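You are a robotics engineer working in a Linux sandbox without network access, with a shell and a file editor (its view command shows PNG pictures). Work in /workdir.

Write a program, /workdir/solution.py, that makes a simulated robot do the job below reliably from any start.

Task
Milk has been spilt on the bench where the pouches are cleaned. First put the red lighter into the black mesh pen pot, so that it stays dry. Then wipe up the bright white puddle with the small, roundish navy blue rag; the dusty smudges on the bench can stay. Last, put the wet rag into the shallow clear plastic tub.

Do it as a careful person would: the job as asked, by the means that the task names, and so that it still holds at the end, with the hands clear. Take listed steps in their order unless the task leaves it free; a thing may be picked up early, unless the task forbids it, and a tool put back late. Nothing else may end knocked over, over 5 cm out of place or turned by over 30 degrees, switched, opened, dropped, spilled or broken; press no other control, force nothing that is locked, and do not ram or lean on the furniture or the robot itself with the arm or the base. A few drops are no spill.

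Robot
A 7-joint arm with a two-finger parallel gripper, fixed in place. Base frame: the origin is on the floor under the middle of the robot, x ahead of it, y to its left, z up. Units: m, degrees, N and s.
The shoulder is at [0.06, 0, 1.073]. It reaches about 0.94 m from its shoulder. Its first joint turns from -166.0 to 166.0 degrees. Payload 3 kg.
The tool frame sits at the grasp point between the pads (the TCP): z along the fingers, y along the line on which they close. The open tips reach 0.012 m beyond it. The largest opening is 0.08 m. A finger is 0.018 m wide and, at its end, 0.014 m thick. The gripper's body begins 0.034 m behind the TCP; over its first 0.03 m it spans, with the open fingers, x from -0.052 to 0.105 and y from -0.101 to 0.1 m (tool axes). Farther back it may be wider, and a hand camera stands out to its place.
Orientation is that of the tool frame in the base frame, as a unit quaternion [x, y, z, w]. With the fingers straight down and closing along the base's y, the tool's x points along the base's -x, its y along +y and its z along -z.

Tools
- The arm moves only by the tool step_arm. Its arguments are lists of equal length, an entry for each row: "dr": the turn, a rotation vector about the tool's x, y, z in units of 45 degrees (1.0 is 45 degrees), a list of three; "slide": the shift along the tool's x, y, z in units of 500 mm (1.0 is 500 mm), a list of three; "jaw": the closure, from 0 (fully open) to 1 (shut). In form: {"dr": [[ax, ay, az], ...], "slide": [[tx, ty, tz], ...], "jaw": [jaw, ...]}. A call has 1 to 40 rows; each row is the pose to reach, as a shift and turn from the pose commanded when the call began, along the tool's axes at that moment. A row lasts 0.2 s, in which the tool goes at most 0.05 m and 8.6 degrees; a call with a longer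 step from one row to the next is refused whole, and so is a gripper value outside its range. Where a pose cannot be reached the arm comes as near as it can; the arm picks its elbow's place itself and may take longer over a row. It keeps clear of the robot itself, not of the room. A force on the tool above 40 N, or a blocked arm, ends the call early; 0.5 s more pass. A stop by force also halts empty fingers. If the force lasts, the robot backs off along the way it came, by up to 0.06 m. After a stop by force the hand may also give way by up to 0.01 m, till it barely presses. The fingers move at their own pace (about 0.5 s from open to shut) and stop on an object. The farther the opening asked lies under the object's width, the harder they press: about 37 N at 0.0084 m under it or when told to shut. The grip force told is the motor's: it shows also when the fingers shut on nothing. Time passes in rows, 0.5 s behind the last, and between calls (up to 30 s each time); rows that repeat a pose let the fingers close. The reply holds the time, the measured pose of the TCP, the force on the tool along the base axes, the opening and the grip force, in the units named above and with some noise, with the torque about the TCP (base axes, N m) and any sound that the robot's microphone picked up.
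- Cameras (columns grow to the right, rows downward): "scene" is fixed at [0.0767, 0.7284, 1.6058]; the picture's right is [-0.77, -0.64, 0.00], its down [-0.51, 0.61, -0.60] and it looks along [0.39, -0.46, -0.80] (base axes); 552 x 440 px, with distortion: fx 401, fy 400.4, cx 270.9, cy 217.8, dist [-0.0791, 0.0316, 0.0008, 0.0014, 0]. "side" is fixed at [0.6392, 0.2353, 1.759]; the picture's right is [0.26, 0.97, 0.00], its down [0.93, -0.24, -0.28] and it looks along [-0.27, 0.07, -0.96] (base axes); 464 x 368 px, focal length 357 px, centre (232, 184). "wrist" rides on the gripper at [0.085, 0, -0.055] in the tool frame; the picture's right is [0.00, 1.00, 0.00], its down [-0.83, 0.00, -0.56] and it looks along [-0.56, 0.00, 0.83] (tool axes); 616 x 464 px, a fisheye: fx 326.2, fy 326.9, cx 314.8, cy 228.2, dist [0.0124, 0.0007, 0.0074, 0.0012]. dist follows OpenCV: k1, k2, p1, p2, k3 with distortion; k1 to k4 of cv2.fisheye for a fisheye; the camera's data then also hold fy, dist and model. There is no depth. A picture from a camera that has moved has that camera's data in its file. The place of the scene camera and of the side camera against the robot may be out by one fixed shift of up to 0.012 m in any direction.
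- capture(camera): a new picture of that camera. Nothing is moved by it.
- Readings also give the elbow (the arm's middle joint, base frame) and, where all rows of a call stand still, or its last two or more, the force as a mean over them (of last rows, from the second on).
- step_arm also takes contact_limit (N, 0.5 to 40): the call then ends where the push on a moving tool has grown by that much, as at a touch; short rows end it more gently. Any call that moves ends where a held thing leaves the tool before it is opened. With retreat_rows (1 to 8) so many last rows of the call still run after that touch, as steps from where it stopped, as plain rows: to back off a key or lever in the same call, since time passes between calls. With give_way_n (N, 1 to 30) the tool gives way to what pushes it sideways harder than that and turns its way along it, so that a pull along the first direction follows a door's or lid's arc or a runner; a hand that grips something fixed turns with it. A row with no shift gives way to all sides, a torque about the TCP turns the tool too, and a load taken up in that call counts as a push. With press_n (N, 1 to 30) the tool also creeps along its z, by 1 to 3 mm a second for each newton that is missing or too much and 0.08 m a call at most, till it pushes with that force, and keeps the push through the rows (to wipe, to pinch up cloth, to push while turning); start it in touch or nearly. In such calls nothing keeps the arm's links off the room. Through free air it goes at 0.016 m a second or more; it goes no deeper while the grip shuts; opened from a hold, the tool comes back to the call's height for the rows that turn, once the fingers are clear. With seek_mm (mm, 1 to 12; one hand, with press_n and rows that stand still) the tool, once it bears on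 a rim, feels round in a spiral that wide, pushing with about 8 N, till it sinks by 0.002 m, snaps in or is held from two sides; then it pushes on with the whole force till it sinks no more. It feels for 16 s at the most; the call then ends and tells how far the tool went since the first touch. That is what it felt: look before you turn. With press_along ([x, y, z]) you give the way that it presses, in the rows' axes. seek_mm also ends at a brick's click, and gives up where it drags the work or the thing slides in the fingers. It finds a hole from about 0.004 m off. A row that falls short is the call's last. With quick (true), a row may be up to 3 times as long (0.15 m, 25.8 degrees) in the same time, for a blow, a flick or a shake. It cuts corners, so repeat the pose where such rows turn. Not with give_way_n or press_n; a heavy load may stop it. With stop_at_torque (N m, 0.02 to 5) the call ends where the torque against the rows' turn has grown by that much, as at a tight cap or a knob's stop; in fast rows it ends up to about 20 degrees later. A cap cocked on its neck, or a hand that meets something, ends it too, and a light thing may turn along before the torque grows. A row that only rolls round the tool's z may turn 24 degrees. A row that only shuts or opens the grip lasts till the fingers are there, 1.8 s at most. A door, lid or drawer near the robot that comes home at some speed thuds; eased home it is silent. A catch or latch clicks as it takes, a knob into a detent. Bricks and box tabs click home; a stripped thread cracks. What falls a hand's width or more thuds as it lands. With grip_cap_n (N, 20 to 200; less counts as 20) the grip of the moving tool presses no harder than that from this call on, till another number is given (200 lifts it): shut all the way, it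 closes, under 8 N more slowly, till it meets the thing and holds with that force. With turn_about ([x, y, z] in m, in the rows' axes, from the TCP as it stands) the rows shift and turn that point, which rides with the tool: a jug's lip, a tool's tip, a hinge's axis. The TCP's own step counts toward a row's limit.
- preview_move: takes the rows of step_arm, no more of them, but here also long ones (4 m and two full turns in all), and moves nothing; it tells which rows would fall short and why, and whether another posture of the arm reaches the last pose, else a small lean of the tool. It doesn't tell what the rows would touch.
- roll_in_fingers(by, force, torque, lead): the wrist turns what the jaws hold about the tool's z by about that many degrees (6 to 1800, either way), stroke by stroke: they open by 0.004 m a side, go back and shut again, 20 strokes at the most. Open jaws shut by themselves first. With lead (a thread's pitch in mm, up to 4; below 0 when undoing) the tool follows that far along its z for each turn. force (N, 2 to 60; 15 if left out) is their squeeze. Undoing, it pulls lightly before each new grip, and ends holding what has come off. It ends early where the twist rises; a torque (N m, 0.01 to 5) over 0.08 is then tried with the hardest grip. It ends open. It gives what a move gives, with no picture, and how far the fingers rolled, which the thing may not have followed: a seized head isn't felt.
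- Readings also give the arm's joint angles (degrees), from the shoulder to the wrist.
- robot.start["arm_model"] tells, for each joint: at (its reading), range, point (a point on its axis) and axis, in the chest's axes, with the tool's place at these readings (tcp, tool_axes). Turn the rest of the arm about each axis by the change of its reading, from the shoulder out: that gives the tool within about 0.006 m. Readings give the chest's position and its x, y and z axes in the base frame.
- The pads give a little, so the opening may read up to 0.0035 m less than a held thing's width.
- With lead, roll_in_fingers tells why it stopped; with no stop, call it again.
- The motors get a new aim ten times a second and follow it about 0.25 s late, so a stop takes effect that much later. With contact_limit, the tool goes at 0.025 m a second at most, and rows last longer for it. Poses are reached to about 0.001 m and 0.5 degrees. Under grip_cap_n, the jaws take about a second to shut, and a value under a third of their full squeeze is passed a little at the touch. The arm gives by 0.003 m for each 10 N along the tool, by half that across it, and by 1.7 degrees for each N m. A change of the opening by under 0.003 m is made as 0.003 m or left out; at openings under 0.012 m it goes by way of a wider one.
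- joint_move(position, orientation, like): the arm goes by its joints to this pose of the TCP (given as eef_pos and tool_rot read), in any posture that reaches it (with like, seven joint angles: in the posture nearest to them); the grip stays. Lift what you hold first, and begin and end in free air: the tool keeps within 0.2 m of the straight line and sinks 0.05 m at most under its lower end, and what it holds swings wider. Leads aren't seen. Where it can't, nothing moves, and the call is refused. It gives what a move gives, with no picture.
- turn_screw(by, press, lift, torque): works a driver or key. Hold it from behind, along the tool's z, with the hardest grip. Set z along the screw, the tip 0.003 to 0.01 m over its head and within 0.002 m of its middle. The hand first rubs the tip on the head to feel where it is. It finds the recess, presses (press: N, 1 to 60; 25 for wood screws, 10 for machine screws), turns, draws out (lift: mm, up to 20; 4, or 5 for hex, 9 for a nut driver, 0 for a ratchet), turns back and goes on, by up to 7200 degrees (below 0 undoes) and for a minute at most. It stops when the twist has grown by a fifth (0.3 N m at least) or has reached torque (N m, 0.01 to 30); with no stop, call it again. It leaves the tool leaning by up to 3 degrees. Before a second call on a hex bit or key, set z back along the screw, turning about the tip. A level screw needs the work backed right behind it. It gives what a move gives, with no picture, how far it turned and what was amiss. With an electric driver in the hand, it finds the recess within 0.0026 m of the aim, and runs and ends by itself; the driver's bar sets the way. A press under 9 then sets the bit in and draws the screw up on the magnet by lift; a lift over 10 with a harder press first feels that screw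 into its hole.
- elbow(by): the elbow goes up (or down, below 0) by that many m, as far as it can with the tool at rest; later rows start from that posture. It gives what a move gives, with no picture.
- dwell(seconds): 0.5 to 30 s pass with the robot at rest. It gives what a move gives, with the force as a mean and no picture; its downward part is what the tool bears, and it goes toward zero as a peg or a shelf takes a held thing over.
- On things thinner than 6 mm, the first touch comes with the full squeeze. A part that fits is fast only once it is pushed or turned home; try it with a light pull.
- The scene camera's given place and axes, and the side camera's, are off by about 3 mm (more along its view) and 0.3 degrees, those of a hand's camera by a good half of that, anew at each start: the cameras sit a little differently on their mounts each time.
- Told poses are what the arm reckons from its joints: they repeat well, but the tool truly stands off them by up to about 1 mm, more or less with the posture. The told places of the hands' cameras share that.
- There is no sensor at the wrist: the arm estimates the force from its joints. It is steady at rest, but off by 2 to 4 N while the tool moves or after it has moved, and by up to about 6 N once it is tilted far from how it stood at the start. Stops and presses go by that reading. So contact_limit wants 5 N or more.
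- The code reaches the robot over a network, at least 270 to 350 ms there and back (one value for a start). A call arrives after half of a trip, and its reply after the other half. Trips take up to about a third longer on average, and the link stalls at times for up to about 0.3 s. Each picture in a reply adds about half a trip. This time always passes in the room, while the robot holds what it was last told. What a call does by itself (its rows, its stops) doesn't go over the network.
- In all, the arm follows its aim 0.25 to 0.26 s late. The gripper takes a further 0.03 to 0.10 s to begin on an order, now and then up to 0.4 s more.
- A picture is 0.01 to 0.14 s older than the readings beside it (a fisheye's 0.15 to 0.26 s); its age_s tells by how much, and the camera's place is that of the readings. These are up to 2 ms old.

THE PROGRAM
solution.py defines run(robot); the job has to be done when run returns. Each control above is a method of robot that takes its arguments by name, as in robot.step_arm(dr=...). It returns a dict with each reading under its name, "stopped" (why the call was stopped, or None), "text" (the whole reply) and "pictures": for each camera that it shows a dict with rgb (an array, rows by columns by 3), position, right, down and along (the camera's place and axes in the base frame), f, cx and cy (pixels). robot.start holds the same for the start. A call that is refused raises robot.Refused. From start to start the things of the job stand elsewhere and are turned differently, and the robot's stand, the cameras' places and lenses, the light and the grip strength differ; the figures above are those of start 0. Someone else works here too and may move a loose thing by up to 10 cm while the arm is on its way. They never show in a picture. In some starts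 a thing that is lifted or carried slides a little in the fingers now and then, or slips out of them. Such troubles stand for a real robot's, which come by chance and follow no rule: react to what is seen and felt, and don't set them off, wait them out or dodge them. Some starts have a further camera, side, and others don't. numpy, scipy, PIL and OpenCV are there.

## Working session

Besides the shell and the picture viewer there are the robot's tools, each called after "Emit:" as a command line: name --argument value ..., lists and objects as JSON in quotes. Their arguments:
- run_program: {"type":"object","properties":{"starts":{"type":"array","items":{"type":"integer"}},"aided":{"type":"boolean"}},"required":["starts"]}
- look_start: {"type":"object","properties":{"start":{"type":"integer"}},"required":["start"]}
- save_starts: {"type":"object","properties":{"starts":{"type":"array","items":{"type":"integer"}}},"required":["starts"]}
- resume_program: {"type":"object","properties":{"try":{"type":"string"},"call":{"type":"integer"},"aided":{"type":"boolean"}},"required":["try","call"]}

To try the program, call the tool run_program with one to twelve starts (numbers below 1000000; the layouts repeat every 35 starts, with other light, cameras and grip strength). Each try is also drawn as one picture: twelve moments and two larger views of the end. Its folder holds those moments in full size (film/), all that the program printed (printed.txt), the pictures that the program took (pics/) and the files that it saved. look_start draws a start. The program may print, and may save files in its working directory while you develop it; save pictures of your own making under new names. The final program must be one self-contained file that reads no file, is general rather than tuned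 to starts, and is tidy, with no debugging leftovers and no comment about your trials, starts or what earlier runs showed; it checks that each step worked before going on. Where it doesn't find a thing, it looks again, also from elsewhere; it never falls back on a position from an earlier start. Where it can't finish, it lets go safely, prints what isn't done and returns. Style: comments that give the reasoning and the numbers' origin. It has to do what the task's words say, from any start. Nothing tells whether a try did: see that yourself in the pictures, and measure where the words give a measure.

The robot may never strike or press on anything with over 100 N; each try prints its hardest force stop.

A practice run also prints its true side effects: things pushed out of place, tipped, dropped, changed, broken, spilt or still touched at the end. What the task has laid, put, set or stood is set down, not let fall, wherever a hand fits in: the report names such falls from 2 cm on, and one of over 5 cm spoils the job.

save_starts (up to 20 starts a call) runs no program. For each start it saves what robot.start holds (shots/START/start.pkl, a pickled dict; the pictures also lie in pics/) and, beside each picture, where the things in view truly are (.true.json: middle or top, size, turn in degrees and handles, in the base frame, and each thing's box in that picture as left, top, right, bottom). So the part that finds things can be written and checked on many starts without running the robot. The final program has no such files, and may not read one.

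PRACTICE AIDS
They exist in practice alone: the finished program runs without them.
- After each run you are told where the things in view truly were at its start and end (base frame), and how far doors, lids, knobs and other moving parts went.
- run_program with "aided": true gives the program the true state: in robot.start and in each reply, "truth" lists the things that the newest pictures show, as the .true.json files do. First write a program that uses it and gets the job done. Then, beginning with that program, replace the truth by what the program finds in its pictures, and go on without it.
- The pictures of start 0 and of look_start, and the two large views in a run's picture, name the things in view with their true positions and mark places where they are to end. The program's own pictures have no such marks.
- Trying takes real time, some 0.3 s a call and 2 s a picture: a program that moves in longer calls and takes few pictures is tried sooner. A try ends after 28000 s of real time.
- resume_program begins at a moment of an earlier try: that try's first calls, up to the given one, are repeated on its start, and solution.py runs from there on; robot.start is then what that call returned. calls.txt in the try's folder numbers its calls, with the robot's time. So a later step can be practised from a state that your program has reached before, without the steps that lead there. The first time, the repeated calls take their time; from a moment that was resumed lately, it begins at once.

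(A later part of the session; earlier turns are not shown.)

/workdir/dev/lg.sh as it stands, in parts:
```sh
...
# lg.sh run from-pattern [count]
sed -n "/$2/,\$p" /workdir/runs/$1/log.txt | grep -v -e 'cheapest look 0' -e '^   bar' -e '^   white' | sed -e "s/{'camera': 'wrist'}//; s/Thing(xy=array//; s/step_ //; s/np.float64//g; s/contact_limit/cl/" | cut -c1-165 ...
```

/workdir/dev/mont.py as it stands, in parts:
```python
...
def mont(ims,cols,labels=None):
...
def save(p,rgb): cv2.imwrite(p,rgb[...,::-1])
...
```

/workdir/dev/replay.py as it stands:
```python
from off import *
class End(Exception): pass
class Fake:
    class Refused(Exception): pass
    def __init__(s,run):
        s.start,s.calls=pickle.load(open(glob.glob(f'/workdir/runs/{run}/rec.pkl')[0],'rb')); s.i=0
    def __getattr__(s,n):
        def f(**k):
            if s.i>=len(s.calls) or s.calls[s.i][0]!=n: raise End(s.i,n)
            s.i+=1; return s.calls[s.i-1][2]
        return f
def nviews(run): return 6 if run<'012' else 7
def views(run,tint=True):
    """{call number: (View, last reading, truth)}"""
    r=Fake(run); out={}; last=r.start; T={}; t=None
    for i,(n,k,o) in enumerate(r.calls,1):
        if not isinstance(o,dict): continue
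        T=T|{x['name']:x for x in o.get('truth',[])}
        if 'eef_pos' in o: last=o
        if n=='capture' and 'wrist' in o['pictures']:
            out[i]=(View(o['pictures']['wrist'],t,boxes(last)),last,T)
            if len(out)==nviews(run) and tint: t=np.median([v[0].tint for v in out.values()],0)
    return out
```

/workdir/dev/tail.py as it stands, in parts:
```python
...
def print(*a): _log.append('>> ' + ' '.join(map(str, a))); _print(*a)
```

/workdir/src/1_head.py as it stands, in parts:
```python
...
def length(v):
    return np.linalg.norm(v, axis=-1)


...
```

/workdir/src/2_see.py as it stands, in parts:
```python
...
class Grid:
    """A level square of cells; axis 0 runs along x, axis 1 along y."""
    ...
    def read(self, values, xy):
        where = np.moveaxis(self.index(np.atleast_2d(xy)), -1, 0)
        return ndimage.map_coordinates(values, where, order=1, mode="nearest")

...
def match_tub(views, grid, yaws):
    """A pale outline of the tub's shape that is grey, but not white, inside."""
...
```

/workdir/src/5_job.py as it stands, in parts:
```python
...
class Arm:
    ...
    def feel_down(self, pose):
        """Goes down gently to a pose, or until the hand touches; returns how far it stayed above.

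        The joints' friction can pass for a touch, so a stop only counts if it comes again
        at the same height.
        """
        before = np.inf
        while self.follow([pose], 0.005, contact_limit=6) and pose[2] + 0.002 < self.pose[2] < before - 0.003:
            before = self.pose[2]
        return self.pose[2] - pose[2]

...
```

Emit:
run_program --starts '[2,3,5,7,13,15,11,16,17,18,19,10]' --aided true

```text
start 2: the program ran to its end; ended at 208 s after 83 calls; force stops 0; side effects: none; picture: runs/014_start2/film.png
truly, at the start (base frame, m): gas lighter middle [0.382, 0.593, 0.766], turned -74.0 degrees; pen pot middle [0.481, 0.453, 0.809], turned 149.0 degrees; navy wiping rag middle [0.595, 0.614, 0.761], its own corners [[0.531, 0.577, 0.761], [0.574, 0.539, 0.761], [0.673, 0.603, 0.761], [0.594, 0.689, 0.761]], 100% lying open; clear plastic tub middle [0.725, 0.306, 0.782], turned -70.0 degrees
truly, at the end (base frame, m): gas lighter middle [0.472, 0.455, 0.802], turned 166.0 degrees; pen pot middle [0.481, 0.454, 0.809], turned 149.0 degrees; navy wiping rag middle [0.724, 0.298, 0.774], its own corners [[0.751, 0.251, 0.795], [0.776, 0.261, 0.77], [0.725, 0.333, 0.766], [0.709, 0.336, 0.765]], 39% lying open; clear plastic tub middle [0.725, 0.306, 0.782], turned -70.0 degrees; deep teal pouch middle [0.789, 0.552, 0.87]; slim red pouch middle [0.883, 0.47, 0.818]; slim red pouch middle [0.883, 0.47, 0.779]; wooden toggle middle [0.813, 0.177, 0.762], turned -45.0 degrees; lighter key middle [0.491, 0.456, 0.771], slid to -0.0 (shut 0.0, open 0.005); small toothbrush for seams middle [0.798, 0.135, 0.764], turned -45.0 degrees; tailor's chalk middle [0.535, 0.536, 0.763], turned 35.0 degrees; shallow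 teal pouch middle [0.826, 0.626, 0.82]; slim red pouch middle [0.815, 0.655, 0.778]
truly, parts that move: spray trigger turns from 0 (shut) to 20 (open) degrees: -0 at the start, -0 to -0 on the way, -0 at the end; lighter key slides from 0 (shut) to 5 (open) mm: -0 at the start, -0 to -0 on the way, -0 at the end
the lighter is not in the fingers; trying again
the tub is not where it was; trying again
done

start 3: the program ran to its end; ended at 188 s after 80 calls; force stops 0; side effects: none; picture: runs/014_start3/film.png
truly, at the start (base frame, m): gas lighter middle [0.472, 0.525, 0.766], turned 35.0 degrees; pen pot middle [0.596, 0.398, 0.809], turned -150.0 degrees; navy wiping rag middle [0.631, 0.578, 0.761], its own corners [[0.566, 0.542, 0.761], [0.61, 0.504, 0.761], [0.709, 0.567, 0.761], [0.63, 0.654, 0.761]], 100% lying open; clear plastic tub middle [0.747, 0.25, 0.782], turned 111.0 degrees
truly, at the end (base frame, m): gas lighter middle [0.594, 0.407, 0.802], turned 110.0 degrees; pen pot middle [0.596, 0.398, 0.809], turned -150.0 degrees; navy wiping rag middle [0.747, 0.243, 0.774], its own corners [[0.752, 0.186, 0.798], [0.786, 0.199, 0.79], [0.739, 0.29, 0.765], [0.72, 0.278, 0.765]], 53% lying open; clear plastic tub middle [0.747, 0.25, 0.782], turned 111.0 degrees; deep teal pouch middle [0.824, 0.517, 0.87]; slim red pouch middle [0.919, 0.435, 0.818]; wooden toggle middle [0.849, 0.141, 0.762], turned -45.0 degrees; small toothbrush for seams middle [0.834, 0.1, 0.764], turned -45.0 degrees; slim red pouch middle [0.919, 0.435, 0.779]; tailor's chalk middle [0.571, 0.5, 0.763], turned 35.0 degrees; shallow teal pouch middle [0.861, 0.591, 0.82]; slim red pouch middle [0.851, 0.62, 0.778]
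truly, parts that move: lighter key slides from 0 (shut) to 5 (open) mm: -0 at the start, -0 to -0 on the way, -0 at the end; spray trigger turns from 0 (shut) to 20 (open) degrees: -0 at the start, -0 to -0 on the way, -0 at the end
the lighter is not in the fingers; trying again
done

start 5: the program ran to its end; ended at 184 s after 73 calls; force stops 0; side effects: none; picture: runs/014_start5/film.png
truly, at the start (base frame, m): gas lighter middle [0.312, 0.661, 0.766], turned 162.0 degrees; pen pot middle [0.397, 0.402, 0.809], turned 46.0 degrees; navy wiping rag middle [0.489, 0.578, 0.761], its own corners [[0.425, 0.542, 0.761], [0.468, 0.504, 0.761], [0.567, 0.567, 0.761], [0.488, 0.654, 0.761]], 100% lying open; clear plastic tub middle [0.607, 0.276, 0.782], turned 101.0 degrees; small toothbrush for seams middle [0.692, 0.1, 0.764], turned -45.0 degrees; wooden toggle middle [0.707, 0.142, 0.762], turned -45.0 degrees
truly, at the end (base frame, m): gas lighter middle [0.388, 0.406, 0.803], turned 171.0 degrees; pen pot middle [0.397, 0.402, 0.809], turned 46.0 degrees; navy wiping rag middle [0.594, 0.27, 0.774], its own corners [[0.613, 0.218, 0.765], [0.604, 0.228, 0.766], [0.614, 0.336, 0.772], [0.613, 0.286, 0.765]], 39% lying open; clear plastic tub middle [0.607, 0.276, 0.782], turned 101.0 degrees; deep teal pouch middle [0.683, 0.517, 0.87]; slim red pouch middle [0.777, 0.435, 0.818]; slim red pouch middle [0.777, 0.435, 0.779]; wooden toggle middle [0.707, 0.142, 0.762], turned -45.0 degrees; small toothbrush for seams middle [0.692, 0.1, 0.764], turned -45.0 degrees; tailor's chalk middle [0.429, 0.5, 0.763], turned 35.0 degrees; shallow teal pouch middle [0.72, 0.591, 0.82]; slim red pouch middle [0.709, 0.62, 0.778]
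truly, parts that move: lighter key slides from 0 (shut) to 5 (open) mm: -0 at the start, -0 to -0 on the way, -0 at the end; spray trigger turns from 0 (shut) to 20 (open) degrees: -0 at the start, -0 to -0 on the way, -0 at the end
some milk is left; trying again
done

start 7: the program ran to its end; ended at 149 s after 56 calls; force stops 0; side effects: none; picture: runs/014_start7/film.png
truly, at the start (base frame, m): gas lighter middle [0.506, 0.568, 0.766], turned -16.0 degrees; pen pot middle [0.689, 0.305, 0.809], turned 138.0 degrees; navy wiping rag middle [0.631, 0.578, 0.761], its own corners [[0.566, 0.542, 0.761], [0.61, 0.504, 0.761], [0.709, 0.567, 0.761], [0.63, 0.654, 0.761]], 100% lying open; clear plastic tub middle [0.762, 0.207, 0.782], turned 46.0 degrees
truly, at the end (base frame, m): gas lighter middle [0.69, 0.305, 0.795], turned -5.0 degrees; pen pot middle [0.689, 0.304, 0.809], turned 138.0 degrees; navy wiping rag middle [0.765, 0.207, 0.774], its own corners [[0.738, 0.159, 0.765], [0.752, 0.149, 0.774], [0.78, 0.236, 0.765], [0.746, 0.24, 0.783]], 43% lying open; clear plastic tub middle [0.762, 0.207, 0.782], turned 46.0 degrees; lighter key middle [0.662, 0.301, 0.771], slid to -0.0 (shut 0.0, open 0.005); wooden toggle middle [0.849, 0.141, 0.762], turned -45.0 degrees; small toothbrush for seams middle [0.834, 0.1, 0.764], turned -45.0 degrees; deep teal pouch middle [0.824, 0.517, 0.87]; slim red pouch middle [0.919, 0.435, 0.818]; slim red pouch middle [0.919, 0.435, 0.779]; tailor's chalk middle [0.571, 0.5, 0.763], turned 35.0 degrees; shallow teal pouch middle [0.861, 0.591, 0.82]; tape roll on its spool middle [1.105, 0.076, 0.842], turned 172.0 degrees
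truly, parts that move: spray trigger turns from 0 (shut) to 20 (open) degrees: -0 at the start, -0 to -0 on the way, -0 at the end; lighter key slides from 0 (shut) to 5 (open) mm: -0 at the start, -0 to -0 on the way, -0 at the end
done

start 13: the program ran to its end; ended at 210 s after 83 calls; force stops 0; side effects: none; picture: runs/014_start13/film.png
truly, at the start (base frame, m): gas lighter middle [0.278, 0.588, 0.766], turned 42.0 degrees; pen pot middle [0.576, 0.377, 0.809], turned 123.0 degrees; navy wiping rag middle [0.525, 0.614, 0.761], its own corners [[0.46, 0.577, 0.761], [0.504, 0.539, 0.761], [0.603, 0.602, 0.761], [0.524, 0.689, 0.761]], 100% lying open; clear plastic tub middle [0.797, 0.24, 0.782], turned -53.0 degrees
truly, at the end (base frame, m): gas lighter middle [0.581, 0.389, 0.804], turned 105.0 degrees; pen pot middle [0.576, 0.377, 0.809], turned 123.0 degrees; navy wiping rag middle [0.791, 0.229, 0.774], its own corners [[0.835, 0.192, 0.773], [0.833, 0.241, 0.768], [0.779, 0.283, 0.765], [0.807, 0.251, 0.765]], 45% lying open; clear plastic tub middle [0.797, 0.24, 0.782], turned -53.0 degrees; wooden toggle middle [0.742, 0.177, 0.762], turned -45.0 degrees; slim red pouch middle [0.813, 0.47, 0.818]; small toothbrush for seams middle [0.728, 0.135, 0.764], turned -45.0 degrees; slim red pouch middle [0.813, 0.47, 0.779]; deep teal pouch middle [0.718, 0.552, 0.87]; tape roll on its spool middle [0.998, 0.112, 0.842], turned 172.0 degrees; tape dispenser middle [1.022, 0.097, 0.805], turned -45.0 degrees; teal plastic cup middle [1.027, 0.06, 0.831], turned -45.0 degrees; shallow teal pouch middle [0.755, 0.626, 0.82]; yellow-lined red pouch middle [1.104, 0.414, 0.772]; slim red pouch middle [0.745, 0.655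, 0.778]
truly, parts that move: lighter key slides from 0 (shut) to 5 (open) mm: -0 at the start, -0 to -0 on the way, -0 at the end; spray trigger turns from 0 (shut) to 20 (open) degrees: -0 at the start, -0 to -0 on the way, -0 at the end
the lighter is not where it was; trying again
some milk is left; trying again
done

start 15: the program ran to its end; ended at 143 s after 55 calls; force stops 0; side effects: none; picture: runs/014_start15/film.png
truly, at the start (base frame, m): gas lighter middle [0.475, 0.632, 0.766], turned -128.0 degrees; pen pot middle [0.562, 0.329, 0.809], turned -136.0 degrees; navy wiping rag middle [0.595, 0.614, 0.761], its own corners [[0.531, 0.577, 0.761], [0.574, 0.539, 0.761], [0.673, 0.603, 0.761], [0.594, 0.689, 0.761]], 100% lying open; clear plastic tub middle [0.735, 0.321, 0.782], turned -82.0 degrees
truly, at the end (base frame, m): gas lighter middle [0.556, 0.322, 0.802], turned -144.0 degrees; pen pot middle [0.562, 0.329, 0.809], turned -136.0 degrees; navy wiping rag middle [0.725, 0.326, 0.773], its own corners [[0.71, 0.261, 0.765], [0.75, 0.269, 0.765], [0.757, 0.359, 0.765], [0.707, 0.365, 0.765]], 49% lying open; clear plastic tub middle [0.735, 0.321, 0.782], turned -82.0 degrees; deep teal pouch middle [0.789, 0.552, 0.87]; slim red pouch middle [0.883, 0.47, 0.818]; slim red pouch middle [0.883, 0.47, 0.779]; wooden toggle middle [0.813, 0.177, 0.762], turned -45.0 degrees; small toothbrush for seams middle [0.798, 0.135, 0.764], turned -45.0 degrees; shallow teal pouch middle [0.826, 0.626, 0.82]; tailor's chalk middle [0.535, 0.536, 0.763], turned 35.0 degrees; slim red pouch middle [0.815, 0.655, 0.778]
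truly, parts that move: lighter key slides from 0 (shut) to 5 (open) mm: -0 at the start, -0 to -0 on the way, -0 at the end; spray trigger turns from 0 (shut) to 20 (open) degrees: -0 at the start, -0 to -0 on the way, -0 at the end
done

start 11: the program ran to its end; ended at 192 s after 79 calls; force stops 0; side effects: none; picture: runs/014_start11/film.png
truly, at the start (base frame, m): gas lighter middle [0.449, 0.609, 0.766], turned 7.0 degrees; pen pot middle [0.454, 0.451, 0.809], turned -122.0 degrees; navy wiping rag middle [0.595, 0.543, 0.761], its own corners [[0.531, 0.507, 0.761], [0.574, 0.469, 0.761], [0.673, 0.532, 0.761], [0.594, 0.618, 0.761]], 100% lying open; clear plastic tub middle [0.615, 0.316, 0.782], turned 5.0 degrees
truly, at the end (base frame, m): gas lighter middle [0.451, 0.46, 0.802], turned 105.0 degrees; pen pot middle [0.454, 0.452, 0.809], turned -122.0 degrees; navy wiping rag middle [0.615, 0.316, 0.776], its own corners [[0.555, 0.297, 0.765], [0.602, 0.28, 0.775], [0.678, 0.304, 0.777], [0.632, 0.309, 0.765]], 44% lying open; clear plastic tub middle [0.615, 0.316, 0.782], turned 5.0 degrees; deep teal pouch middle [0.789, 0.481, 0.87]; slim red pouch middle [0.883, 0.4, 0.818]; tailor's chalk middle [0.535, 0.465, 0.763], turned 35.0 degrees; wooden toggle middle [0.813, 0.106, 0.762], turned -45.0 degrees; lighter key middle [0.461, 0.445, 0.771], slid to -0.0 (shut 0.0, open 0.005); slim red pouch middle [0.884, 0.4, 0.779]; small toothbrush for seams middle [0.798, 0.065, 0.764], turned -45.0 degrees; shallow teal pouch middle [0.826, 0.556, 0.82]; slim red pouch middle [0.816, 0.585, 0.778]
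truly, parts that move: lighter key slides from 0 (shut) to 5 (open) mm: -0 at the start, -0 to -0 on the way, -0 at the end; spray trigger turns from 0 (shut) to 20 (open) degrees: -0 at the start, -0 to -0 on the way, -0 at the end
done

start 16: the program ran to its end; ended at 193 s after 72 calls; force stops 0; side effects: none; picture: runs/014_start16/film.png
truly, at the start (base frame, m): gas lighter middle [0.397, 0.651, 0.766], turned 53.0 degrees; pen pot middle [0.509, 0.403, 0.809], turned -16.0 degrees; navy wiping rag middle [0.56, 0.578, 0.761], its own corners [[0.496, 0.542, 0.761], [0.539, 0.504, 0.761], [0.638, 0.567, 0.761], [0.559, 0.654, 0.761]], 100% lying open; clear plastic tub middle [0.699, 0.368, 0.782], turned 136.0 degrees; lighter key middle [0.38, 0.619, 0.766], slid to -0.0 (shut 0.0, open 0.005); tailor's chalk middle [0.5, 0.5, 0.763], turned 35.0 degrees; black-lined red pouch middle [0.415, 0.759, 0.828]
truly, at the end (base frame, m): gas lighter middle [0.499, 0.408, 0.803], turned 151.0 degrees; pen pot middle [0.509, 0.403, 0.809], turned -16.0 degrees; navy wiping rag middle [0.699, 0.371, 0.776], its own corners [[0.697, 0.318, 0.765], [0.726, 0.347, 0.765], [0.692, 0.415, 0.804], [0.7, 0.407, 0.765]], 33% lying open; clear plastic tub middle [0.695, 0.366, 0.782], turned 137.0 degrees; deep teal pouch middle [0.753, 0.517, 0.87]; slim red pouch middle [0.848, 0.435, 0.818]; slim red pouch middle [0.848, 0.435, 0.779]; tailor's chalk middle [0.5, 0.5, 0.763], turned 35.0 degrees; shallow teal pouch middle [0.791, 0.591, 0.82]; wooden toggle middle [0.778, 0.141, 0.762], turned -45.0 degrees; slim red pouch middle [0.78, 0.62, 0.778]; small toothbrush for seams middle [0.763, 0.1, 0.764], turned -45.0 degrees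; narrow teal pouch middle [0.743, 0.753, 0.81]
truly, parts that move: lighter key slides from 0 (shut) to 5 (open) mm: -0 at the start, -0 to -0 on the way, -0 at the end; spray trigger turns from 0 (shut) to 20 (open) degrees: -0 at the start, -0 to -0 on the way, -0 at the end
the tub is not where it was; trying again
done

start 17: the program ran to its end; ended at 151 s after 56 calls; force stops 0; side effects: none; picture: runs/014_start17/film.png
truly, at the start (base frame, m): gas lighter middle [0.39, 0.497, 0.766], turned -172.0 degrees; pen pot middle [0.461, 0.333, 0.809], turned -129.0 degrees; navy wiping rag middle [0.56, 0.508, 0.761], its own corners [[0.495, 0.471, 0.761], [0.539, 0.433, 0.761], [0.638, 0.497, 0.761], [0.559, 0.583, 0.761]], 100% lying open; clear plastic tub middle [0.645, 0.322, 0.782], turned -44.0 degrees; lighter key middle [0.425, 0.508, 0.766], slid to -0.0 (shut 0.0, open 0.005)
truly, at the end (base frame, m): gas lighter middle [0.447, 0.334, 0.803], turned -110.0 degrees; pen pot middle [0.462, 0.332, 0.809], turned -129.0 degrees; navy wiping rag middle [0.653, 0.316, 0.775], its own corners [[0.592, 0.348, 0.772], [0.618, 0.302, 0.787], [0.712, 0.303, 0.781], [0.689, 0.316, 0.765]], 36% lying open; clear plastic tub middle [0.645, 0.322, 0.782], turned -44.0 degrees; deep teal pouch middle [0.753, 0.446, 0.87]; tailor's chalk middle [0.5, 0.429, 0.763], turned 35.0 degrees; slim red pouch middle [0.848, 0.364, 0.818]; shallow teal pouch middle [0.791, 0.52, 0.82]; slim red pouch middle [0.848, 0.364, 0.779]; slim red pouch middle [0.78, 0.549, 0.778]; wooden toggle middle [0.778, 0.071, 0.762], turned -45.0 degrees; narrow teal pouch middle [0.742, 0.683, 0.81]; small toothbrush for seams middle [0.763, 0.029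, 0.764], turned -45.0 degrees; black-lined red pouch middle [0.415, 0.688, 0.828]
truly, parts that move: lighter key slides from 0 (shut) to 5 (open) mm: -0 at the start, -0 to -0 on the way, -0 at the end; spray trigger turns from 0 (shut) to 20 (open) degrees: -0 at the start, -0 to -0 on the way, -0 at the end
done

start 18: the program ran to its end; ended at 139 s after 55 calls; force stops 0; side effects: none; picture: runs/014_start18/film.png
truly, at the start (base frame, m): gas lighter middle [0.386, 0.516, 0.766], turned 137.0 degrees; pen pot middle [0.449, 0.398, 0.809], turned 142.0 degrees; navy wiping rag middle [0.595, 0.543, 0.761], its own corners [[0.531, 0.507, 0.761], [0.574, 0.469, 0.761], [0.673, 0.532, 0.761], [0.594, 0.618, 0.761]], 100% lying open; clear plastic tub middle [0.713, 0.322, 0.782], turned 106.0 degrees
truly, at the end (base frame, m): gas lighter middle [0.443, 0.408, 0.803], turned 130.0 degrees; pen pot middle [0.449, 0.398, 0.809], turned 142.0 degrees; navy wiping rag middle [0.713, 0.326, 0.778], its own corners [[0.706, 0.259, 0.788], [0.721, 0.295, 0.765], [0.73, 0.386, 0.785], [0.705, 0.335, 0.765]], 36% lying open; clear plastic tub middle [0.713, 0.322, 0.782], turned 106.0 degrees; deep teal pouch middle [0.789, 0.481, 0.87]; slim red pouch middle [0.883, 0.4, 0.818]; tailor's chalk middle [0.535, 0.465, 0.763], turned 35.0 degrees; slim red pouch middle [0.884, 0.4, 0.779]; lighter key middle [0.458, 0.4, 0.77], slid to -0.0 (shut 0.0, open 0.005); shallow teal pouch middle [0.826, 0.556, 0.82]; wooden toggle middle [0.813, 0.106, 0.762], turned -45.0 degrees; slim red pouch middle [0.816, 0.585, 0.778]; small toothbrush for seams middle [0.798, 0.065, 0.764], turned -45.0 degrees; narrow teal pouch middle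 [0.778, 0.718, 0.81]
truly, parts that move: lighter key slides from 0 (shut) to 5 (open) mm: -0 at the start, -0 to -0 on the way, -0 at the end; spray trigger turns from 0 (shut) to 20 (open) degrees: -0 at the start, -0 to -0 on the way, -0 at the end
done

start 19: the program ran to its end; ended at 162 s after 59 calls; force stops 0; side effects: none; picture: runs/014_start19/film.png
truly, at the start (base frame, m): gas lighter middle [0.314, 0.594, 0.766], turned 175.0 degrees; pen pot middle [0.529, 0.46, 0.809], turned 138.0 degrees; navy wiping rag middle [0.56, 0.649, 0.761], its own corners [[0.495, 0.613, 0.761], [0.539, 0.575, 0.761], [0.638, 0.638, 0.761], [0.559, 0.725, 0.761]], 100% lying open; clear plastic tub middle [0.655, 0.543, 0.782], turned 46.0 degrees
truly, at the end (base frame, m): gas lighter middle [0.528, 0.46, 0.795], turned -179.0 degrees; pen pot middle [0.529, 0.46, 0.809], turned 138.0 degrees; navy wiping rag middle [0.65, 0.535, 0.776], its own corners [[0.597, 0.538, 0.795], [0.609, 0.502, 0.765], [0.692, 0.539, 0.812], [0.656, 0.545, 0.765]], 44% lying open; clear plastic tub middle [0.652, 0.546, 0.782], turned 45.0 degrees; deep teal pouch middle [0.753, 0.588, 0.87]; tailor's chalk middle [0.5, 0.571, 0.763], turned 35.0 degrees; shallow teal pouch middle [0.79, 0.662, 0.82]; slim red pouch middle [0.848, 0.506, 0.818]; slim red pouch middle [0.78, 0.691, 0.778]; slim red pouch middle [0.848, 0.506, 0.779]; narrow teal pouch middle [0.742, 0.824, 0.81]; black-lined red pouch middle [0.415, 0.829, 0.828]; wooden toggle middle [0.778, 0.212, 0.762], turned -45.0 degrees
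truly, parts that move: spray trigger turns from 0 (shut) to 20 (open) degrees: -0 at the start, -0 to -0 on the way, -0 at the end; lighter key slides from 0 (shut) to 5 (open) mm: -0 at the start, -0 to -0 on the way, -0 at the end
the tub is not where it was; trying again
done

start 10: the program ran to its end; ended at 155 s after 65 calls; force stops 0; side effects: none; picture: runs/014_start10/film.png
truly, at the start (base frame, m): gas lighter middle [0.363, 0.517, 0.766], turned 49.0 degrees; pen pot middle [0.537, 0.399, 0.809], turned -162.0 degrees; navy wiping rag middle [0.631, 0.578, 0.761], its own corners [[0.566, 0.542, 0.761], [0.61, 0.504, 0.761], [0.709, 0.567, 0.761], [0.63, 0.654, 0.761]], 100% lying open; clear plastic tub middle [0.714, 0.376, 0.782], turned 18.0 degrees; lighter key middle [0.344, 0.486, 0.766], slid to -0.0 (shut 0.0, open 0.005)
truly, at the end (base frame, m): gas lighter middle [0.535, 0.399, 0.796], turned 115.0 degrees; pen pot middle [0.537, 0.399, 0.809], turned -162.0 degrees; navy wiping rag middle [0.719, 0.384, 0.773], its own corners [[0.66, 0.389, 0.765], [0.664, 0.365, 0.792], [0.766, 0.371, 0.783], [0.75, 0.398, 0.765]], 41% lying open; clear plastic tub middle [0.714, 0.376, 0.782], turned 18.0 degrees; deep teal pouch middle [0.824, 0.517, 0.87]; slim red pouch middle [0.919, 0.435, 0.818]; lighter key middle [0.552, 0.377, 0.771], slid to -0.0 (shut 0.0, open 0.005); slim red pouch middle [0.919, 0.435, 0.779]; wooden toggle middle [0.849, 0.141, 0.762], turned -45.0 degrees; tailor's chalk middle [0.571, 0.5, 0.763], turned 35.0 degrees; shallow teal pouch middle [0.861, 0.591, 0.82]; small toothbrush for seams middle [0.834, 0.1, 0.764], turned -45.0 degrees; slim red pouch middle [0.851, 0.62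, 0.778]
truly, parts that move: lighter key slides from 0 (shut) to 5 (open) mm: -0 at the start, -0 to -0 on the way, -0 at the end; spray trigger turns from 0 (shut) to 20 (open) degrees: -0 at the start, -0 to -0 on the way, -0 at the end
a move ended early: stopped in row 3: the held thing left the tool; the commanded pose is now the measured one; trying again
done
```

```bash
cd /workdir; for r in 2 3 10; do echo == $r; grep -v -e 'cheapest look 0' -e '^   bar' -e '^   white' runs/014_start$r/log.txt | grep -B9 -A4 '^>> .*again' | sed -e "s/{'camera': 'wrist'}//; s/Thing(xy=array//; s/step_ //; s/np.float64//g; s/contact_limit/cl/" | cut -c1-190; done
```

```text
== 2
16 capture 
   pot ([0.409 , 0.5924]), yaw=0.0) 0.0380161851644516
   lighter at [-0.0229 -0.012 ] [0.0433 0.0102]
17 2  t45.1 p[0.3814, 0.592, 0.7994] F[-0.4, -0.3, 0.5] w0.0401/0.0 q[69, 44, -8, 97, 9, 41, -50]  
18 6 {'cl': 6} t47.1 p[0.3806, 0.5928, 0.7734] F[0.6, -0.2, 2.4] w0.0401/0.0 q[69, 46, -8, 96, 9, 38, -50]  
19 3  t48.7 p[0.3805, 0.5923, 0.7728] F[-0.2, -0.9, 2.8] w0.0222/31.4 q[69, 46, -8, 96, 9, 38, -50]  
20 3  t50.1 p[0.3808, 0.5923, 0.7988] F[-0.6, 0.0, -0.1] w0.0222/30.7 q[68, 43, -8, 97, 8, 40, -50]  
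   route 0.0 0.0 0.024643103892948236
21 26  t52.5 p[0.3863, 0.5925, 0.7993] F[0.0, -0.2, 1.9] w0.0/24.3 q[74, 44, -14, 96, 15, 41, -23] stopped in row 8: the held thing left the tool; the commanded pose is now the measured one 
>> the lighter is not in the fingers; trying again
22 1  t53.5 p[0.3858, 0.5919, 0.8092] F[-1.5, 0.1, 0.9] w0.0/24.2 q[74, 43, -14, 96, 15, 42, -22]  
   cheapest look 1.005651282136018 656 5040
   route 0.0 0.0 0.046719762695470624
23 15  t57.5 p[0.3624, 0.6321, 0.9311] F[0.9, -1.6, 0.5] w0.0/24.5 q[79, 50, -14, 64, -12, 86, -50]  
--
66 10  t168.1 p[0.1676, 0.6864, 0.8956] F[2.2, -1.7, 0.3] w0.003/15.2 q[77, 37, 5, 92, -4, 52, -1]  
67 capture 
   milk 0 0.06274571473502123
   cheapest reach the tub 3.644445624622981 282 102060
   tub entry [  0.7255   0.3044   0.804  110.       0.       0.    ] [0. 0.] 0.0
   route 0.0 0.0 0.027704264330758063
68 38  t177.4 p[0.7254, 0.3033, 0.9037] F[-1.7, -0.6, 2.0] w0.003/14.9 q[24, 43, 1, 80, 0, 58, -85]  
69 capture 
   tub ([0.7085, 0.2714]), yaw=19.0) 0.1708485335111618
>> the tub is not where it was; trying again
   cheapest look past the rag 2.4260246959589336 69 126
   route 0.0 0.0 0.02862768679186739
70 15  t182.5 p[0.602, 0.3909, 0.9402] F[1.5, -1.1, 1.0] w0.003/15.5 q[43, 29, -8, 98, 5, 53, -22]  
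71 capture 
== 3
   lighter at [-0.0239 -0.0111] [0.0397 0.0117]
17 2  t42.4 p[0.4981, 0.5402, 0.8015] F[-2.8, -1.3, 2.4] w0.0401/0.0 q[48, 59, 3, 63, 3, 77, 14]  
18 6 {'cl': 6} t44.4 p[0.4987, 0.5404, 0.7757] F[-0.4, 0.0, 1.8] w0.0401/0.0 q[48, 62, 3, 62, 2, 75, 14]  
19 3  t46.0 p[0.4988, 0.5403, 0.7757] F[-0.5, 0.2, 1.8] w0.0223/29.3 q[48, 62, 3, 62, 2, 75, 14]  
20 3  t47.4 p[0.4983, 0.5402, 0.8004] F[-1.7, -1.1, 0.8] w0.0223/28.9 q[48, 59, 3, 64, 2, 76, 14]  
   cheapest reach the pot 3.6198407382336026 62 546
   entry [  0.5967   0.3937   0.858   96.4323 -51.       0.    ]
   route 0.0 0.0 0.028046591073256993
21 24  t50.2 p[0.489, 0.4898, 0.8612] F[-0.4, -0.2, 1.3] w0.0/22.6 q[44, 31, 4, 110, -1, 31, -10] stopped in row 10: the held thing left the tool; the commanded pose is now the measured one 
>> the lighter is not in the fingers; trying again
   cheapest look 1.0071908852884968 736 5040
   route 0.0 0.0 0.040792067279817296
22 14  t54.0 p[0.4861, 0.5357, 0.93] F[-0.8, -1.7, 1.5] w0.0/22.1 q[55, 51, 4, 61, -20, 94, -33]  
23 1  t55.4 p[0.4861, 0.5357, 0.9299] F[-0.9, -1.8, 1.5] w0.0799/0.0 q[55, 51, 4, 61, -20, 94, -33]  
== 10
   route 0.362877725104883 0.0 0.0344394847999129
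15 27  t37.1 p[0.386, 0.5418, 0.8211] F[0.3, 0.4, -0.1] w0.04/0.0 q[58, 61, -2, 59, 6, 98, 7]  
16 capture 
   pot ([0.3627, 0.4552]), yaw=0.0) 0.09684795141220093
   lighter at [-0.025  -0.0123] [0.0378 0.0102]
17 2  t39.1 p[0.3853, 0.545, 0.802] F[-0.8, 0.3, 1.2] w0.04/0.0 q[58, 63, -2, 58, 6, 97, 7]  
18 6 {'cl': 6} t41.1 p[0.3858, 0.5437, 0.7772] F[-1.2, 0.8, 0.4] w0.04/0.1 q[58, 65, -1, 57, 6, 95, 7]  
19 3  t42.8 p[0.3857, 0.5437, 0.7772] F[-1.3, 0.9, 0.4] w0.0223/25.8 q[58, 65, -1, 57, 6, 95, 7]  
20 3  t44.2 p[0.3854, 0.5436, 0.8015] F[0.2, 0.8, -0.6] w0.0/20.7 q[58, 62, -1, 59, 6, 96, 7] stopped in row 3: the held thing left the tool; the commanded pose is now the measured one 
>> a move ended early: stopped in row 3: the held thing left the tool; the commanded pose is now the measured one; trying again
21 1  t45.3 p[0.3854, 0.5433, 0.8093] F[0.4, 0.6, -0.7] w0.0/20.5 q[58, 61, -1, 59, 6, 97, 7]  
   route 0.04597494289212537 0.0 0.060042308928553396
22 11  t48.4 p[0.4299, 0.5543, 0.9303] F[-0.9, 0.9, -0.9] w0.0/20.3 q[53, 46, -3, 69, 19, 90, 32]  
23 1  t49.9 p[0.4299, 0.5543, 0.9302] F[-0.9, 0.9, -1.0] w0.0799/0.1 q[53, 46, -3, 69, 19, 90, 32]  
```

```bash
cd /workdir; cat dev/pics.py dev/off.py | head -60; for r in 2 3 5 7 13 15 11 16 17 18 19 10; do echo == $r; grep -A5 'tub entry' runs/014_start$r/log.txt | grep -e 'tub entry' -e '   tub (' -e capture -e 'tub Thing'| sed -e "s/{'camera': 'wrist'}//; s/Thing(xy=array//; s/step_ //; s/np.float64//g" | cut -c1-150; done
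```

```text
import sys,glob
from cam import *
f=sorted(glob.glob(f'/workdir/runs/{sys.argv[1]}*/pics/*.png'))
f=[p for p in f if '/000_' not in p]
a=int(sys.argv[2]) if len(sys.argv)>2 else 0; b=int(sys.argv[3]) if len(sys.argv)>3 else None
print(len(f)); f=f[a:b]
ims=[load(p)['rgb'] for p in f]
m=mont(ims,3 if len(ims)<10 else 4 if len(ims)<17 else 6,[p.split('/')[-1] for p in f])
if m.shape[1]>1900: m=cv2.resize(m,None,fx=1900/m.shape[1],fy=1900/m.shape[1],interpolation=cv2.INTER_AREA)
save('/workdir/dev/a.png',m)
import sys,glob,time
from cam import *
np.set_printoptions(precision=4,suppress=True,linewidth=170)
VERB=[0]; LAST={}
def LOG(*a,quiet=False):
    LAST.setdefault(a[0],[]).append(a[1:])
    if VERB[0]>quiet and a[0]!='heights': print('   ',*a)
for f in sorted(glob.glob('/workdir/src/[1-9]_*.py')): exec(compile(open(f).read(),f,'exec'))
def boxes(o):
    R=Rotation.from_quat(o['tool_rot']).as_matrix(); p=np.array(o['eef_pos'])
    return [p+b@R.T for b in fingers(o['grip_width'])+PALM]
def survey(f):
    st,out=pickle.load(open(f,'rb'))
    V=[View(c,None,boxes(o)) for c,t,o in out]
    T={}
    for c,t,o in out:
        for x in t: T[x['name']]=x
    return st,V,T
def draw_room(room,T=None,H=None):
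    g=room.grid; H=LAST['heights'][-1][0] if H is None else H
    im=cv2.applyColorMap((H/0.22*255).astype(np.uint8),cv2.COLORMAP_TURBO)[...,::-1].copy()
    im[room.to_edge==0]=(90,60,30); im[room.to_small==0]=(255,0,255); im[room.to_milk==0]=255
    im[np.abs(room.to_pot(g.xy))<.003]=(0,255,0); im[np.abs(room.to_tub(g.xy))<.003]=(0,255,0)
    im=cv2.resize(im,None,fx=2,fy=2,interpolation=0)
    for n,t in (T or {}).items():
        if 'pouch' in n and 'corners' in t: cv2.polylines(im,[(g.index(np.array(t['corners'])[:,:2])[:,::-1]*2+.5).astype(np.int32)],True,(255,255,255))
    return np.rot90(im)
== 2
   tub entry [  0.7255   0.3044   0.804  110.       0.       0.    ] [0. 0.] 0.0
69 capture 
   tub ([0.7085, 0.2714]), yaw=19.0) 0.1708485335111618
   tub entry [  0.7225   0.3064   0.804  111.       0.       0.    ] [0. 0.] 0.0
73 capture 
   tub ([0.7565, 0.2894]), yaw=22.0) 0.21810880303382874
== 3
   tub entry [  0.7475   0.247    0.804  111.       0.       0.    ] [0. 0.] 1.4210854715202004e-14
70 capture 
   tub ([0.7485, 0.248 ]), yaw=111.0) 0.814206600189209
== 5
   tub entry [  0.6065   0.2775   0.804  100.       0.       0.    ] [0. 0.] 0.0
63 capture 
   tub ([0.6055, 0.2775]), yaw=101.0) 0.8033415079116821
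== 7
   tub entry [ 0.7633  0.2041  0.784  96.      0.      0.    ] [0. 0.] 50.0
46 capture 
   tub ([0.7643, 0.2071]), yaw=45.0) 0.7746740579605103
== 13
   tub entry [  0.7958   0.241    0.804  127.       0.       0.    ] [0. 0.] 1.4210854715202004e-14
73 capture 
   tub ([0.7978, 0.241 ]), yaw=127.0) 0.817995548248291
== 15
   tub entry [ 0.735   0.3201  0.804  98.      0.      0.    ] [0. 0.] -1.4210854715202004e-14
45 capture 
   tub ([0.734 , 0.3221]), yaw=97.0) 0.7230501174926758
== 11
   tub entry [0.6171 0.3138 0.804  6.     0.     0.    ] [0. 0.] 0.0
69 capture 
   tub ([0.6151, 0.3178]), yaw=6.0) 0.6527723073959351
== 16
   tub entry [  0.6982   0.369    0.784   86.     -24.      12.    ] [0. 0.] -50.0
58 capture 
   tub ([0.7422, 0.419 ]), yaw=137.0) 0.473685085773468
   tub entry [  0.7044   0.3651   0.784   86.     -24.      12.    ] [-0.01  0.  ] -50.0
62 capture 
   tub ([0.7472, 0.415 ]), yaw=137.0) 0.48720186948776245
== 17
   tub entry [  0.6446   0.3208   0.784    6.     -12.       0.    ] [0. 0.] 50.0
46 capture 
   tub ([0.6456, 0.3208]), yaw=136.0) 0.8839725255966187
== 18
   tub entry [  0.7157   0.3223   0.784   56.     -12.       0.    ] [0. 0.] -50.0
45 capture 
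   tub ([0.7137, 0.3233]), yaw=106.0) 0.8091236352920532
== 19
   tub entry [  0.6397   0.5279   0.784    6.     -24.      12.    ] [-0.02 -0.  ] -40.0
45 capture 
   tub ([0.7096, 0.5033]), yaw=46.0) 0.46606314182281494
   tub entry [  0.6417   0.5299   0.784    6.     -24.      12.    ] [-0.02 -0.  ] -40.0
49 capture 
   tub ([0.6566, 0.5443]), yaw=46.0) 0.48067691922187805
== 10
   tub entry [  0.7162   0.3787   0.804   18.     -12.       0.    ] [0. 0.] 0.0
55 capture 
   tub ([0.7192, 0.3777]), yaw=18.0) 0.757633626461029
```

```bash
cd /workdir/dev; cat > caps.py <<'EOF'
# caps.py run:call ... -> a.png
from replay import *
ims=[];names=[]
for a in sys.argv[1:]:
    run,c=a.split(':'); r=Fake(run)
    for k in c.split(','):
        ims.append(np.asarray(r.calls[int(k)-1][2]['pictures']['wrist']['rgb'])); names.append(f'{run} {k}')
m=mont(ims,min(len(ims),3 if len(ims)!=4 else 2),names)
if m.shape[1]>1500: m=cv2.resize(m,None,fx=1500/m.shape[1],fy=1500/m.shape[1],interpolation=cv2.INTER_AREA)
save('/workdir/dev/a.png',m)
EOF
python caps.py 014_start2:69,71 014_start16:58,60 014_start19:45,47
```

```text
(no output)
```

View /workdir/dev/a.png

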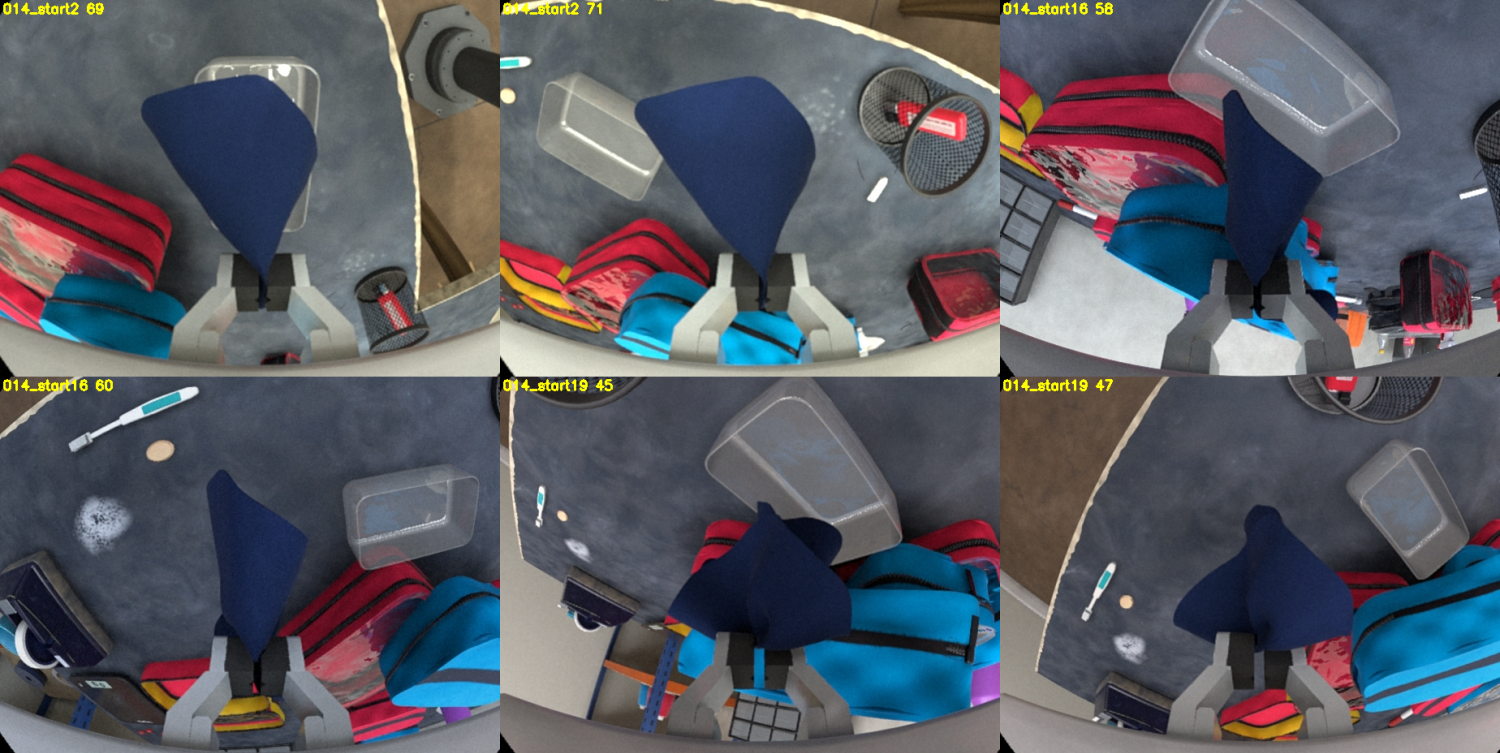

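```bash
cd /workdir/dev; cat t4.py; cat > t6.py <<'EOF'
from replay import *
import re
from multiprocessing import Pool
def one(run):
    V=views(run); L=open(f'/workdir/runs/{run}/log.txt').read().splitlines(); out=[]
    calls=[int(L[i].split()[0]) for i in range(len(L)-1) if ' capture' in L[i] and L[i+1].startswith('   tub T')]
    for c in [0]+calls:
        if c: v,last,T=V[c]; vs=[v]
        else: vs=[x[0] for x in list(V.values())[:nviews(run)]]; T=list(V.values())[nviews(run)-1][2]
        if 'clear plastic tub' not in T: continue
        t=T['clear plastic tub']; xy=np.array(t['middle'][:2])
        g=Grid(xy,0.28 if c else 0.5,0.003); res=[]
        for sel in (length(g.xy-xy)<0.012, length(g.xy-xy)>0.025):
            old=globals()['peak']; globals()['peak']=lambda g_,s,old=old,sel=sel: old(g_,s*sel)
            res.append(match_tub(vs,g,range(0,180,6))); globals()['peak']=old
        out.append(f"{c}: {res[0][1]:.2f}/{res[1][1]:.2f}")
    return run+'  '+'  '.join(out)
runs=[p.split('/')[-2] for a in sys.argv[1:] for p in sorted(glob.glob(f'/workdir/runs/{a}*/rec.pkl'))]
with Pool(4) as p: print('\n'.join(p.map(one,runs)))
EOF
nproc; python t6.py 011 012 014
```

```text
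from hull import *
import off
def one(run):
    st,V,T=load(run); t=T['clear plastic tub']; c=np.array(t['centre'][:2]); rag=np.array(T['navy wiping rag']['centre'][:2])
    rough=match_tub(V,Grid(c,.1,.003),range(0,180,6))[1]
    f,sc=match_tub(V,Grid(c,.1,.001),t['yaw']+np.arange(-3,4))
    single=[match_tub([v],Grid(c,.1,.0015),[t['yaw']])[1] for v in V]
    w=off.within_reach; off.within_reach=lambda xy:w(xy)&(length(xy-c)>.08)
    g,fs=match_tub(V,Grid(rag,.68,.003),range(0,180,6)); g,fs2=match_tub(V,Grid(g.xy,.1,.001),g.yaw+np.arange(-5,6)); off.within_reach=w
    return f"{run:12s} r{length(c-SHOULDER[:2]):.2f} b{bearing(c)-bearing(rag):.0f} true {rough:.2f} {sc:.2f} err {length(f.xy-c)*1000:.0f} false {fs:.2f} {fs2:.2f} at {np.round(g.xy-rag,2)} single {np.round(single,2)}"
if __name__=='__main__':
    with Pool(2) as p: print('\n'.join(p.map(one,sys.argv[1:])))
2multiprocessing.pool.RemoteTraceback: 
"""
Traceback (most recent call last):
  File "/workdir/dev/t6.py", line 11, in one
    t=T['clear plastic tub']; xy=np.array(t['middle'][:2])
                                          ~^^^^^^^^^^
KeyError: 'middle'
"""

The above exception was the direct cause of the following exception:

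Traceback (most recent call last):
  File "/workdir/dev/t6.py", line 19, in <module>
    with Pool(4) as p: print('\n'.join(p.map(one,runs)))
                                       ~~~~~^^^^^^^^^^
KeyError: 'middle'
```

```bash
cd /workdir/dev; sed -i "s/t\['middle'\]/t['centre']/; s/Pool(4)/Pool(2)/" t6.py; python t6.py 011 012 014
```

```text
011_start1  0: 0.74/0.74  44: 0.60/0.60  53: 0.57/0.57
011_start10  0: 0.66/0.66  43: 0.56/0.56  52: 0.60/0.60
011_start11  0: 0.58/0.58  56: 0.52/0.52  65: 0.59/0.59
011_start19  0: 0.38/0.38  44: 0.39/0.39  52: 0.09/0.09
011_start5  0: 0.74/0.74  50: 0.63/0.63  59: 0.62/0.62
011_start7  0: 0.54/0.54
012_start12  0: 0.63/0.63  45: 0.48/0.48  54: 0.40/0.40
012_start13  0: 0.54/0.54
012_start14  0: 0.66/0.66  75: 0.66/0.66  85: 0.60/0.60
012_start15  0: 0.68/0.68
012_start2  0: 0.69/0.69  116: 0.55/0.55  125: 0.48/0.48
012_start3  0: 0.63/0.63
012_start4  0: 0.57/0.57  58: 0.53/0.53  67: 0.51/0.51
012_start5  0: 0.72/0.72
012_start6  0: 0.68/0.68  52: 0.55/0.55  61: 0.44/0.44
012_start7  0: 0.55/0.55
012_start8  0: 0.62/0.62  53: 0.32/0.32  62: 0.36/0.36
012_start9  0: 0.66/0.66  58: 0.81/0.81  68: 0.57/0.57
014_start10  0: 0.65/0.65  55: 0.52/0.52  64: 0.58/0.58
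014_start11  0: 0.57/0.57  69: 0.57/0.57  78: 0.56/0.56
014_start13  0: 0.54/0.54  73: 0.52/0.52  82: 0.48/0.48
014_start15  0: 0.65/0.65  45: 0.53/0.53  54: 0.55/0.55
014_start16  0: 0.49/0.49  58: 0.40/0.40  60: 0.49/0.49  62: 0.40/0.40  71: 0.56/0.56
014_start17  0: 0.66/0.66  46: 0.71/0.71  55: 0.62/0.62
014_start18  0: 0.59/0.59  45: 0.66/0.66  54: 0.62/0.62
014_start19  0: 0.39/0.39  45: 0.34/0.34  47: 0.35/0.35  49: 0.37/0.37  58: 0.36/0.36
014_start2  0: 0.69/0.69  69: 0.33/0.33  71: 0.62/0.62  73: 0.31/0.31  82: 0.56/0.56
014_start3  0: 0.64/0.64  70: 0.43/0.43  79: 0.33/0.33
014_start5  0: 0.71/0.71  63: 0.53/0.53  72: 0.77/0.77
014_start7  0: 0.55/0.55  46: 0.68/0.68  55: 0.33/0.33
```

```bash
cd /workdir/dev; cat > t6.py <<'EOF'
from replay import *
import re, off
from multiprocessing import Pool
def one(run):
    V=views(run); L=open(f'/workdir/runs/{run}/log.txt').read().splitlines(); out=[]
    calls=[int(L[i].split()[0]) for i in range(len(L)-1) if ' capture' in L[i] and L[i+1].startswith('   tub T')]
    for c in [0]+calls:
        if c: v,last,T=V[c]; vs=[v]
        else: vs=[x[0] for x in list(V.values())[:nviews(run)]]; T=list(V.values())[nviews(run)-1][2]
        if 'clear plastic tub' not in T: continue
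        t=T['clear plastic tub']; xy=np.array(t['centre'][:2])
        g=Grid(xy,0.28 if c else 0.5,0.003); res=[]
        for sel in (lambda p:length(p-xy)<0.012, lambda p:length(p-xy)>0.025):
            old=off.peak; off.peak=lambda g_,s,old=old,sel=sel: old(g_,s*sel(g_.xy))
            a,s=match_tub(vs,g,range(0,180,6)); b,s2=match_tub(vs,Grid(a.xy,.1,.001),a.yaw+np.arange(-5,6)) if a else (0,0); off.peak=old
            res.append(f'{s*100:.0f},{s2*100:.0f}')
        out.append(f"{c}: {res[0]}/{res[1]}")
    return f'{run:12s}  '+'   '.join(out)
runs=[p.split('/')[-2] for a in sys.argv[1:] for p in sorted(glob.glob(f'/workdir/runs/{a}*/rec.pkl'))]
with Pool(2) as p: print('\n'.join(p.map(one,runs)))
EOF
time python t6.py 011_start19 012_start{12,14,4,6,8,9} 014
```

```text
011_start19   0: 38,46/22,30   44: 39,47/21,17   52: 8,32/9,11
012_start12   0: 63,56/48,50   45: 48,71/38,63   54: 40,46/32,31
012_start14   0: 66,72/43,53   75: 66,86/26,34   85: 60,79/41,62
012_start4    0: 57,53/30,35   58: 53,73/30,38   67: 51,81/30,32
012_start6    0: 68,75/36,38   52: 55,85/33,49   61: 44,70/33,33
012_start8    0: 62,63/42,38   53: 32,43/23,28   62: 36,38/31,32
012_start9    0: 66,67/40,42   58: 81,83/50,40   68: 57,81/24,44
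014_start10   0: 65,68/46,45   55: 52,75/36,54   64: 58,79/34,55
014_start11   0: 57,52/34,34   69: 57,66/26,45   78: 56,59/37,42
014_start13   0: 54,57/36,36   73: 52,81/29,39   82: 48,60/23,39
014_start15   0: 65,71/37,46   45: 53,73/30,45   54: 55,56/32,43
014_start16   0: 49,57/35,37   58: 31,39/40,48   60: 49,54/40,42   62: 37,44/40,48   71: 56,63/37,55
014_start17   0: 66,73/39,46   46: 71,88/42,47   55: 62,86/28,61
014_start18   0: 59,63/31,28   45: 66,80/46,48   54: 62,81/26,59
014_start19   0: 39,49/23,30   45: 34,43/30,37   47: 35,49/27,51   49: 37,47/29,35   58: 36,65/21,41
014_start2    0: 69,69/37,49   69: 15,29/33,22   71: 62,72/43,46   73: 21,37/31,29   82: 56,78/30,30
014_start3    0: 64,73/37,46   70: 43,82/30,34   79: 31,39/33,31
014_start5    0: 71,72/36,49   63: 53,78/26,33   72: 77,78/34,58
014_start7    0: 55,54/34,35   46: 68,77/54,56   55: 31,36/33,35
real	1m48.789s
user	3m28.190s
sys	0m3.272s
```

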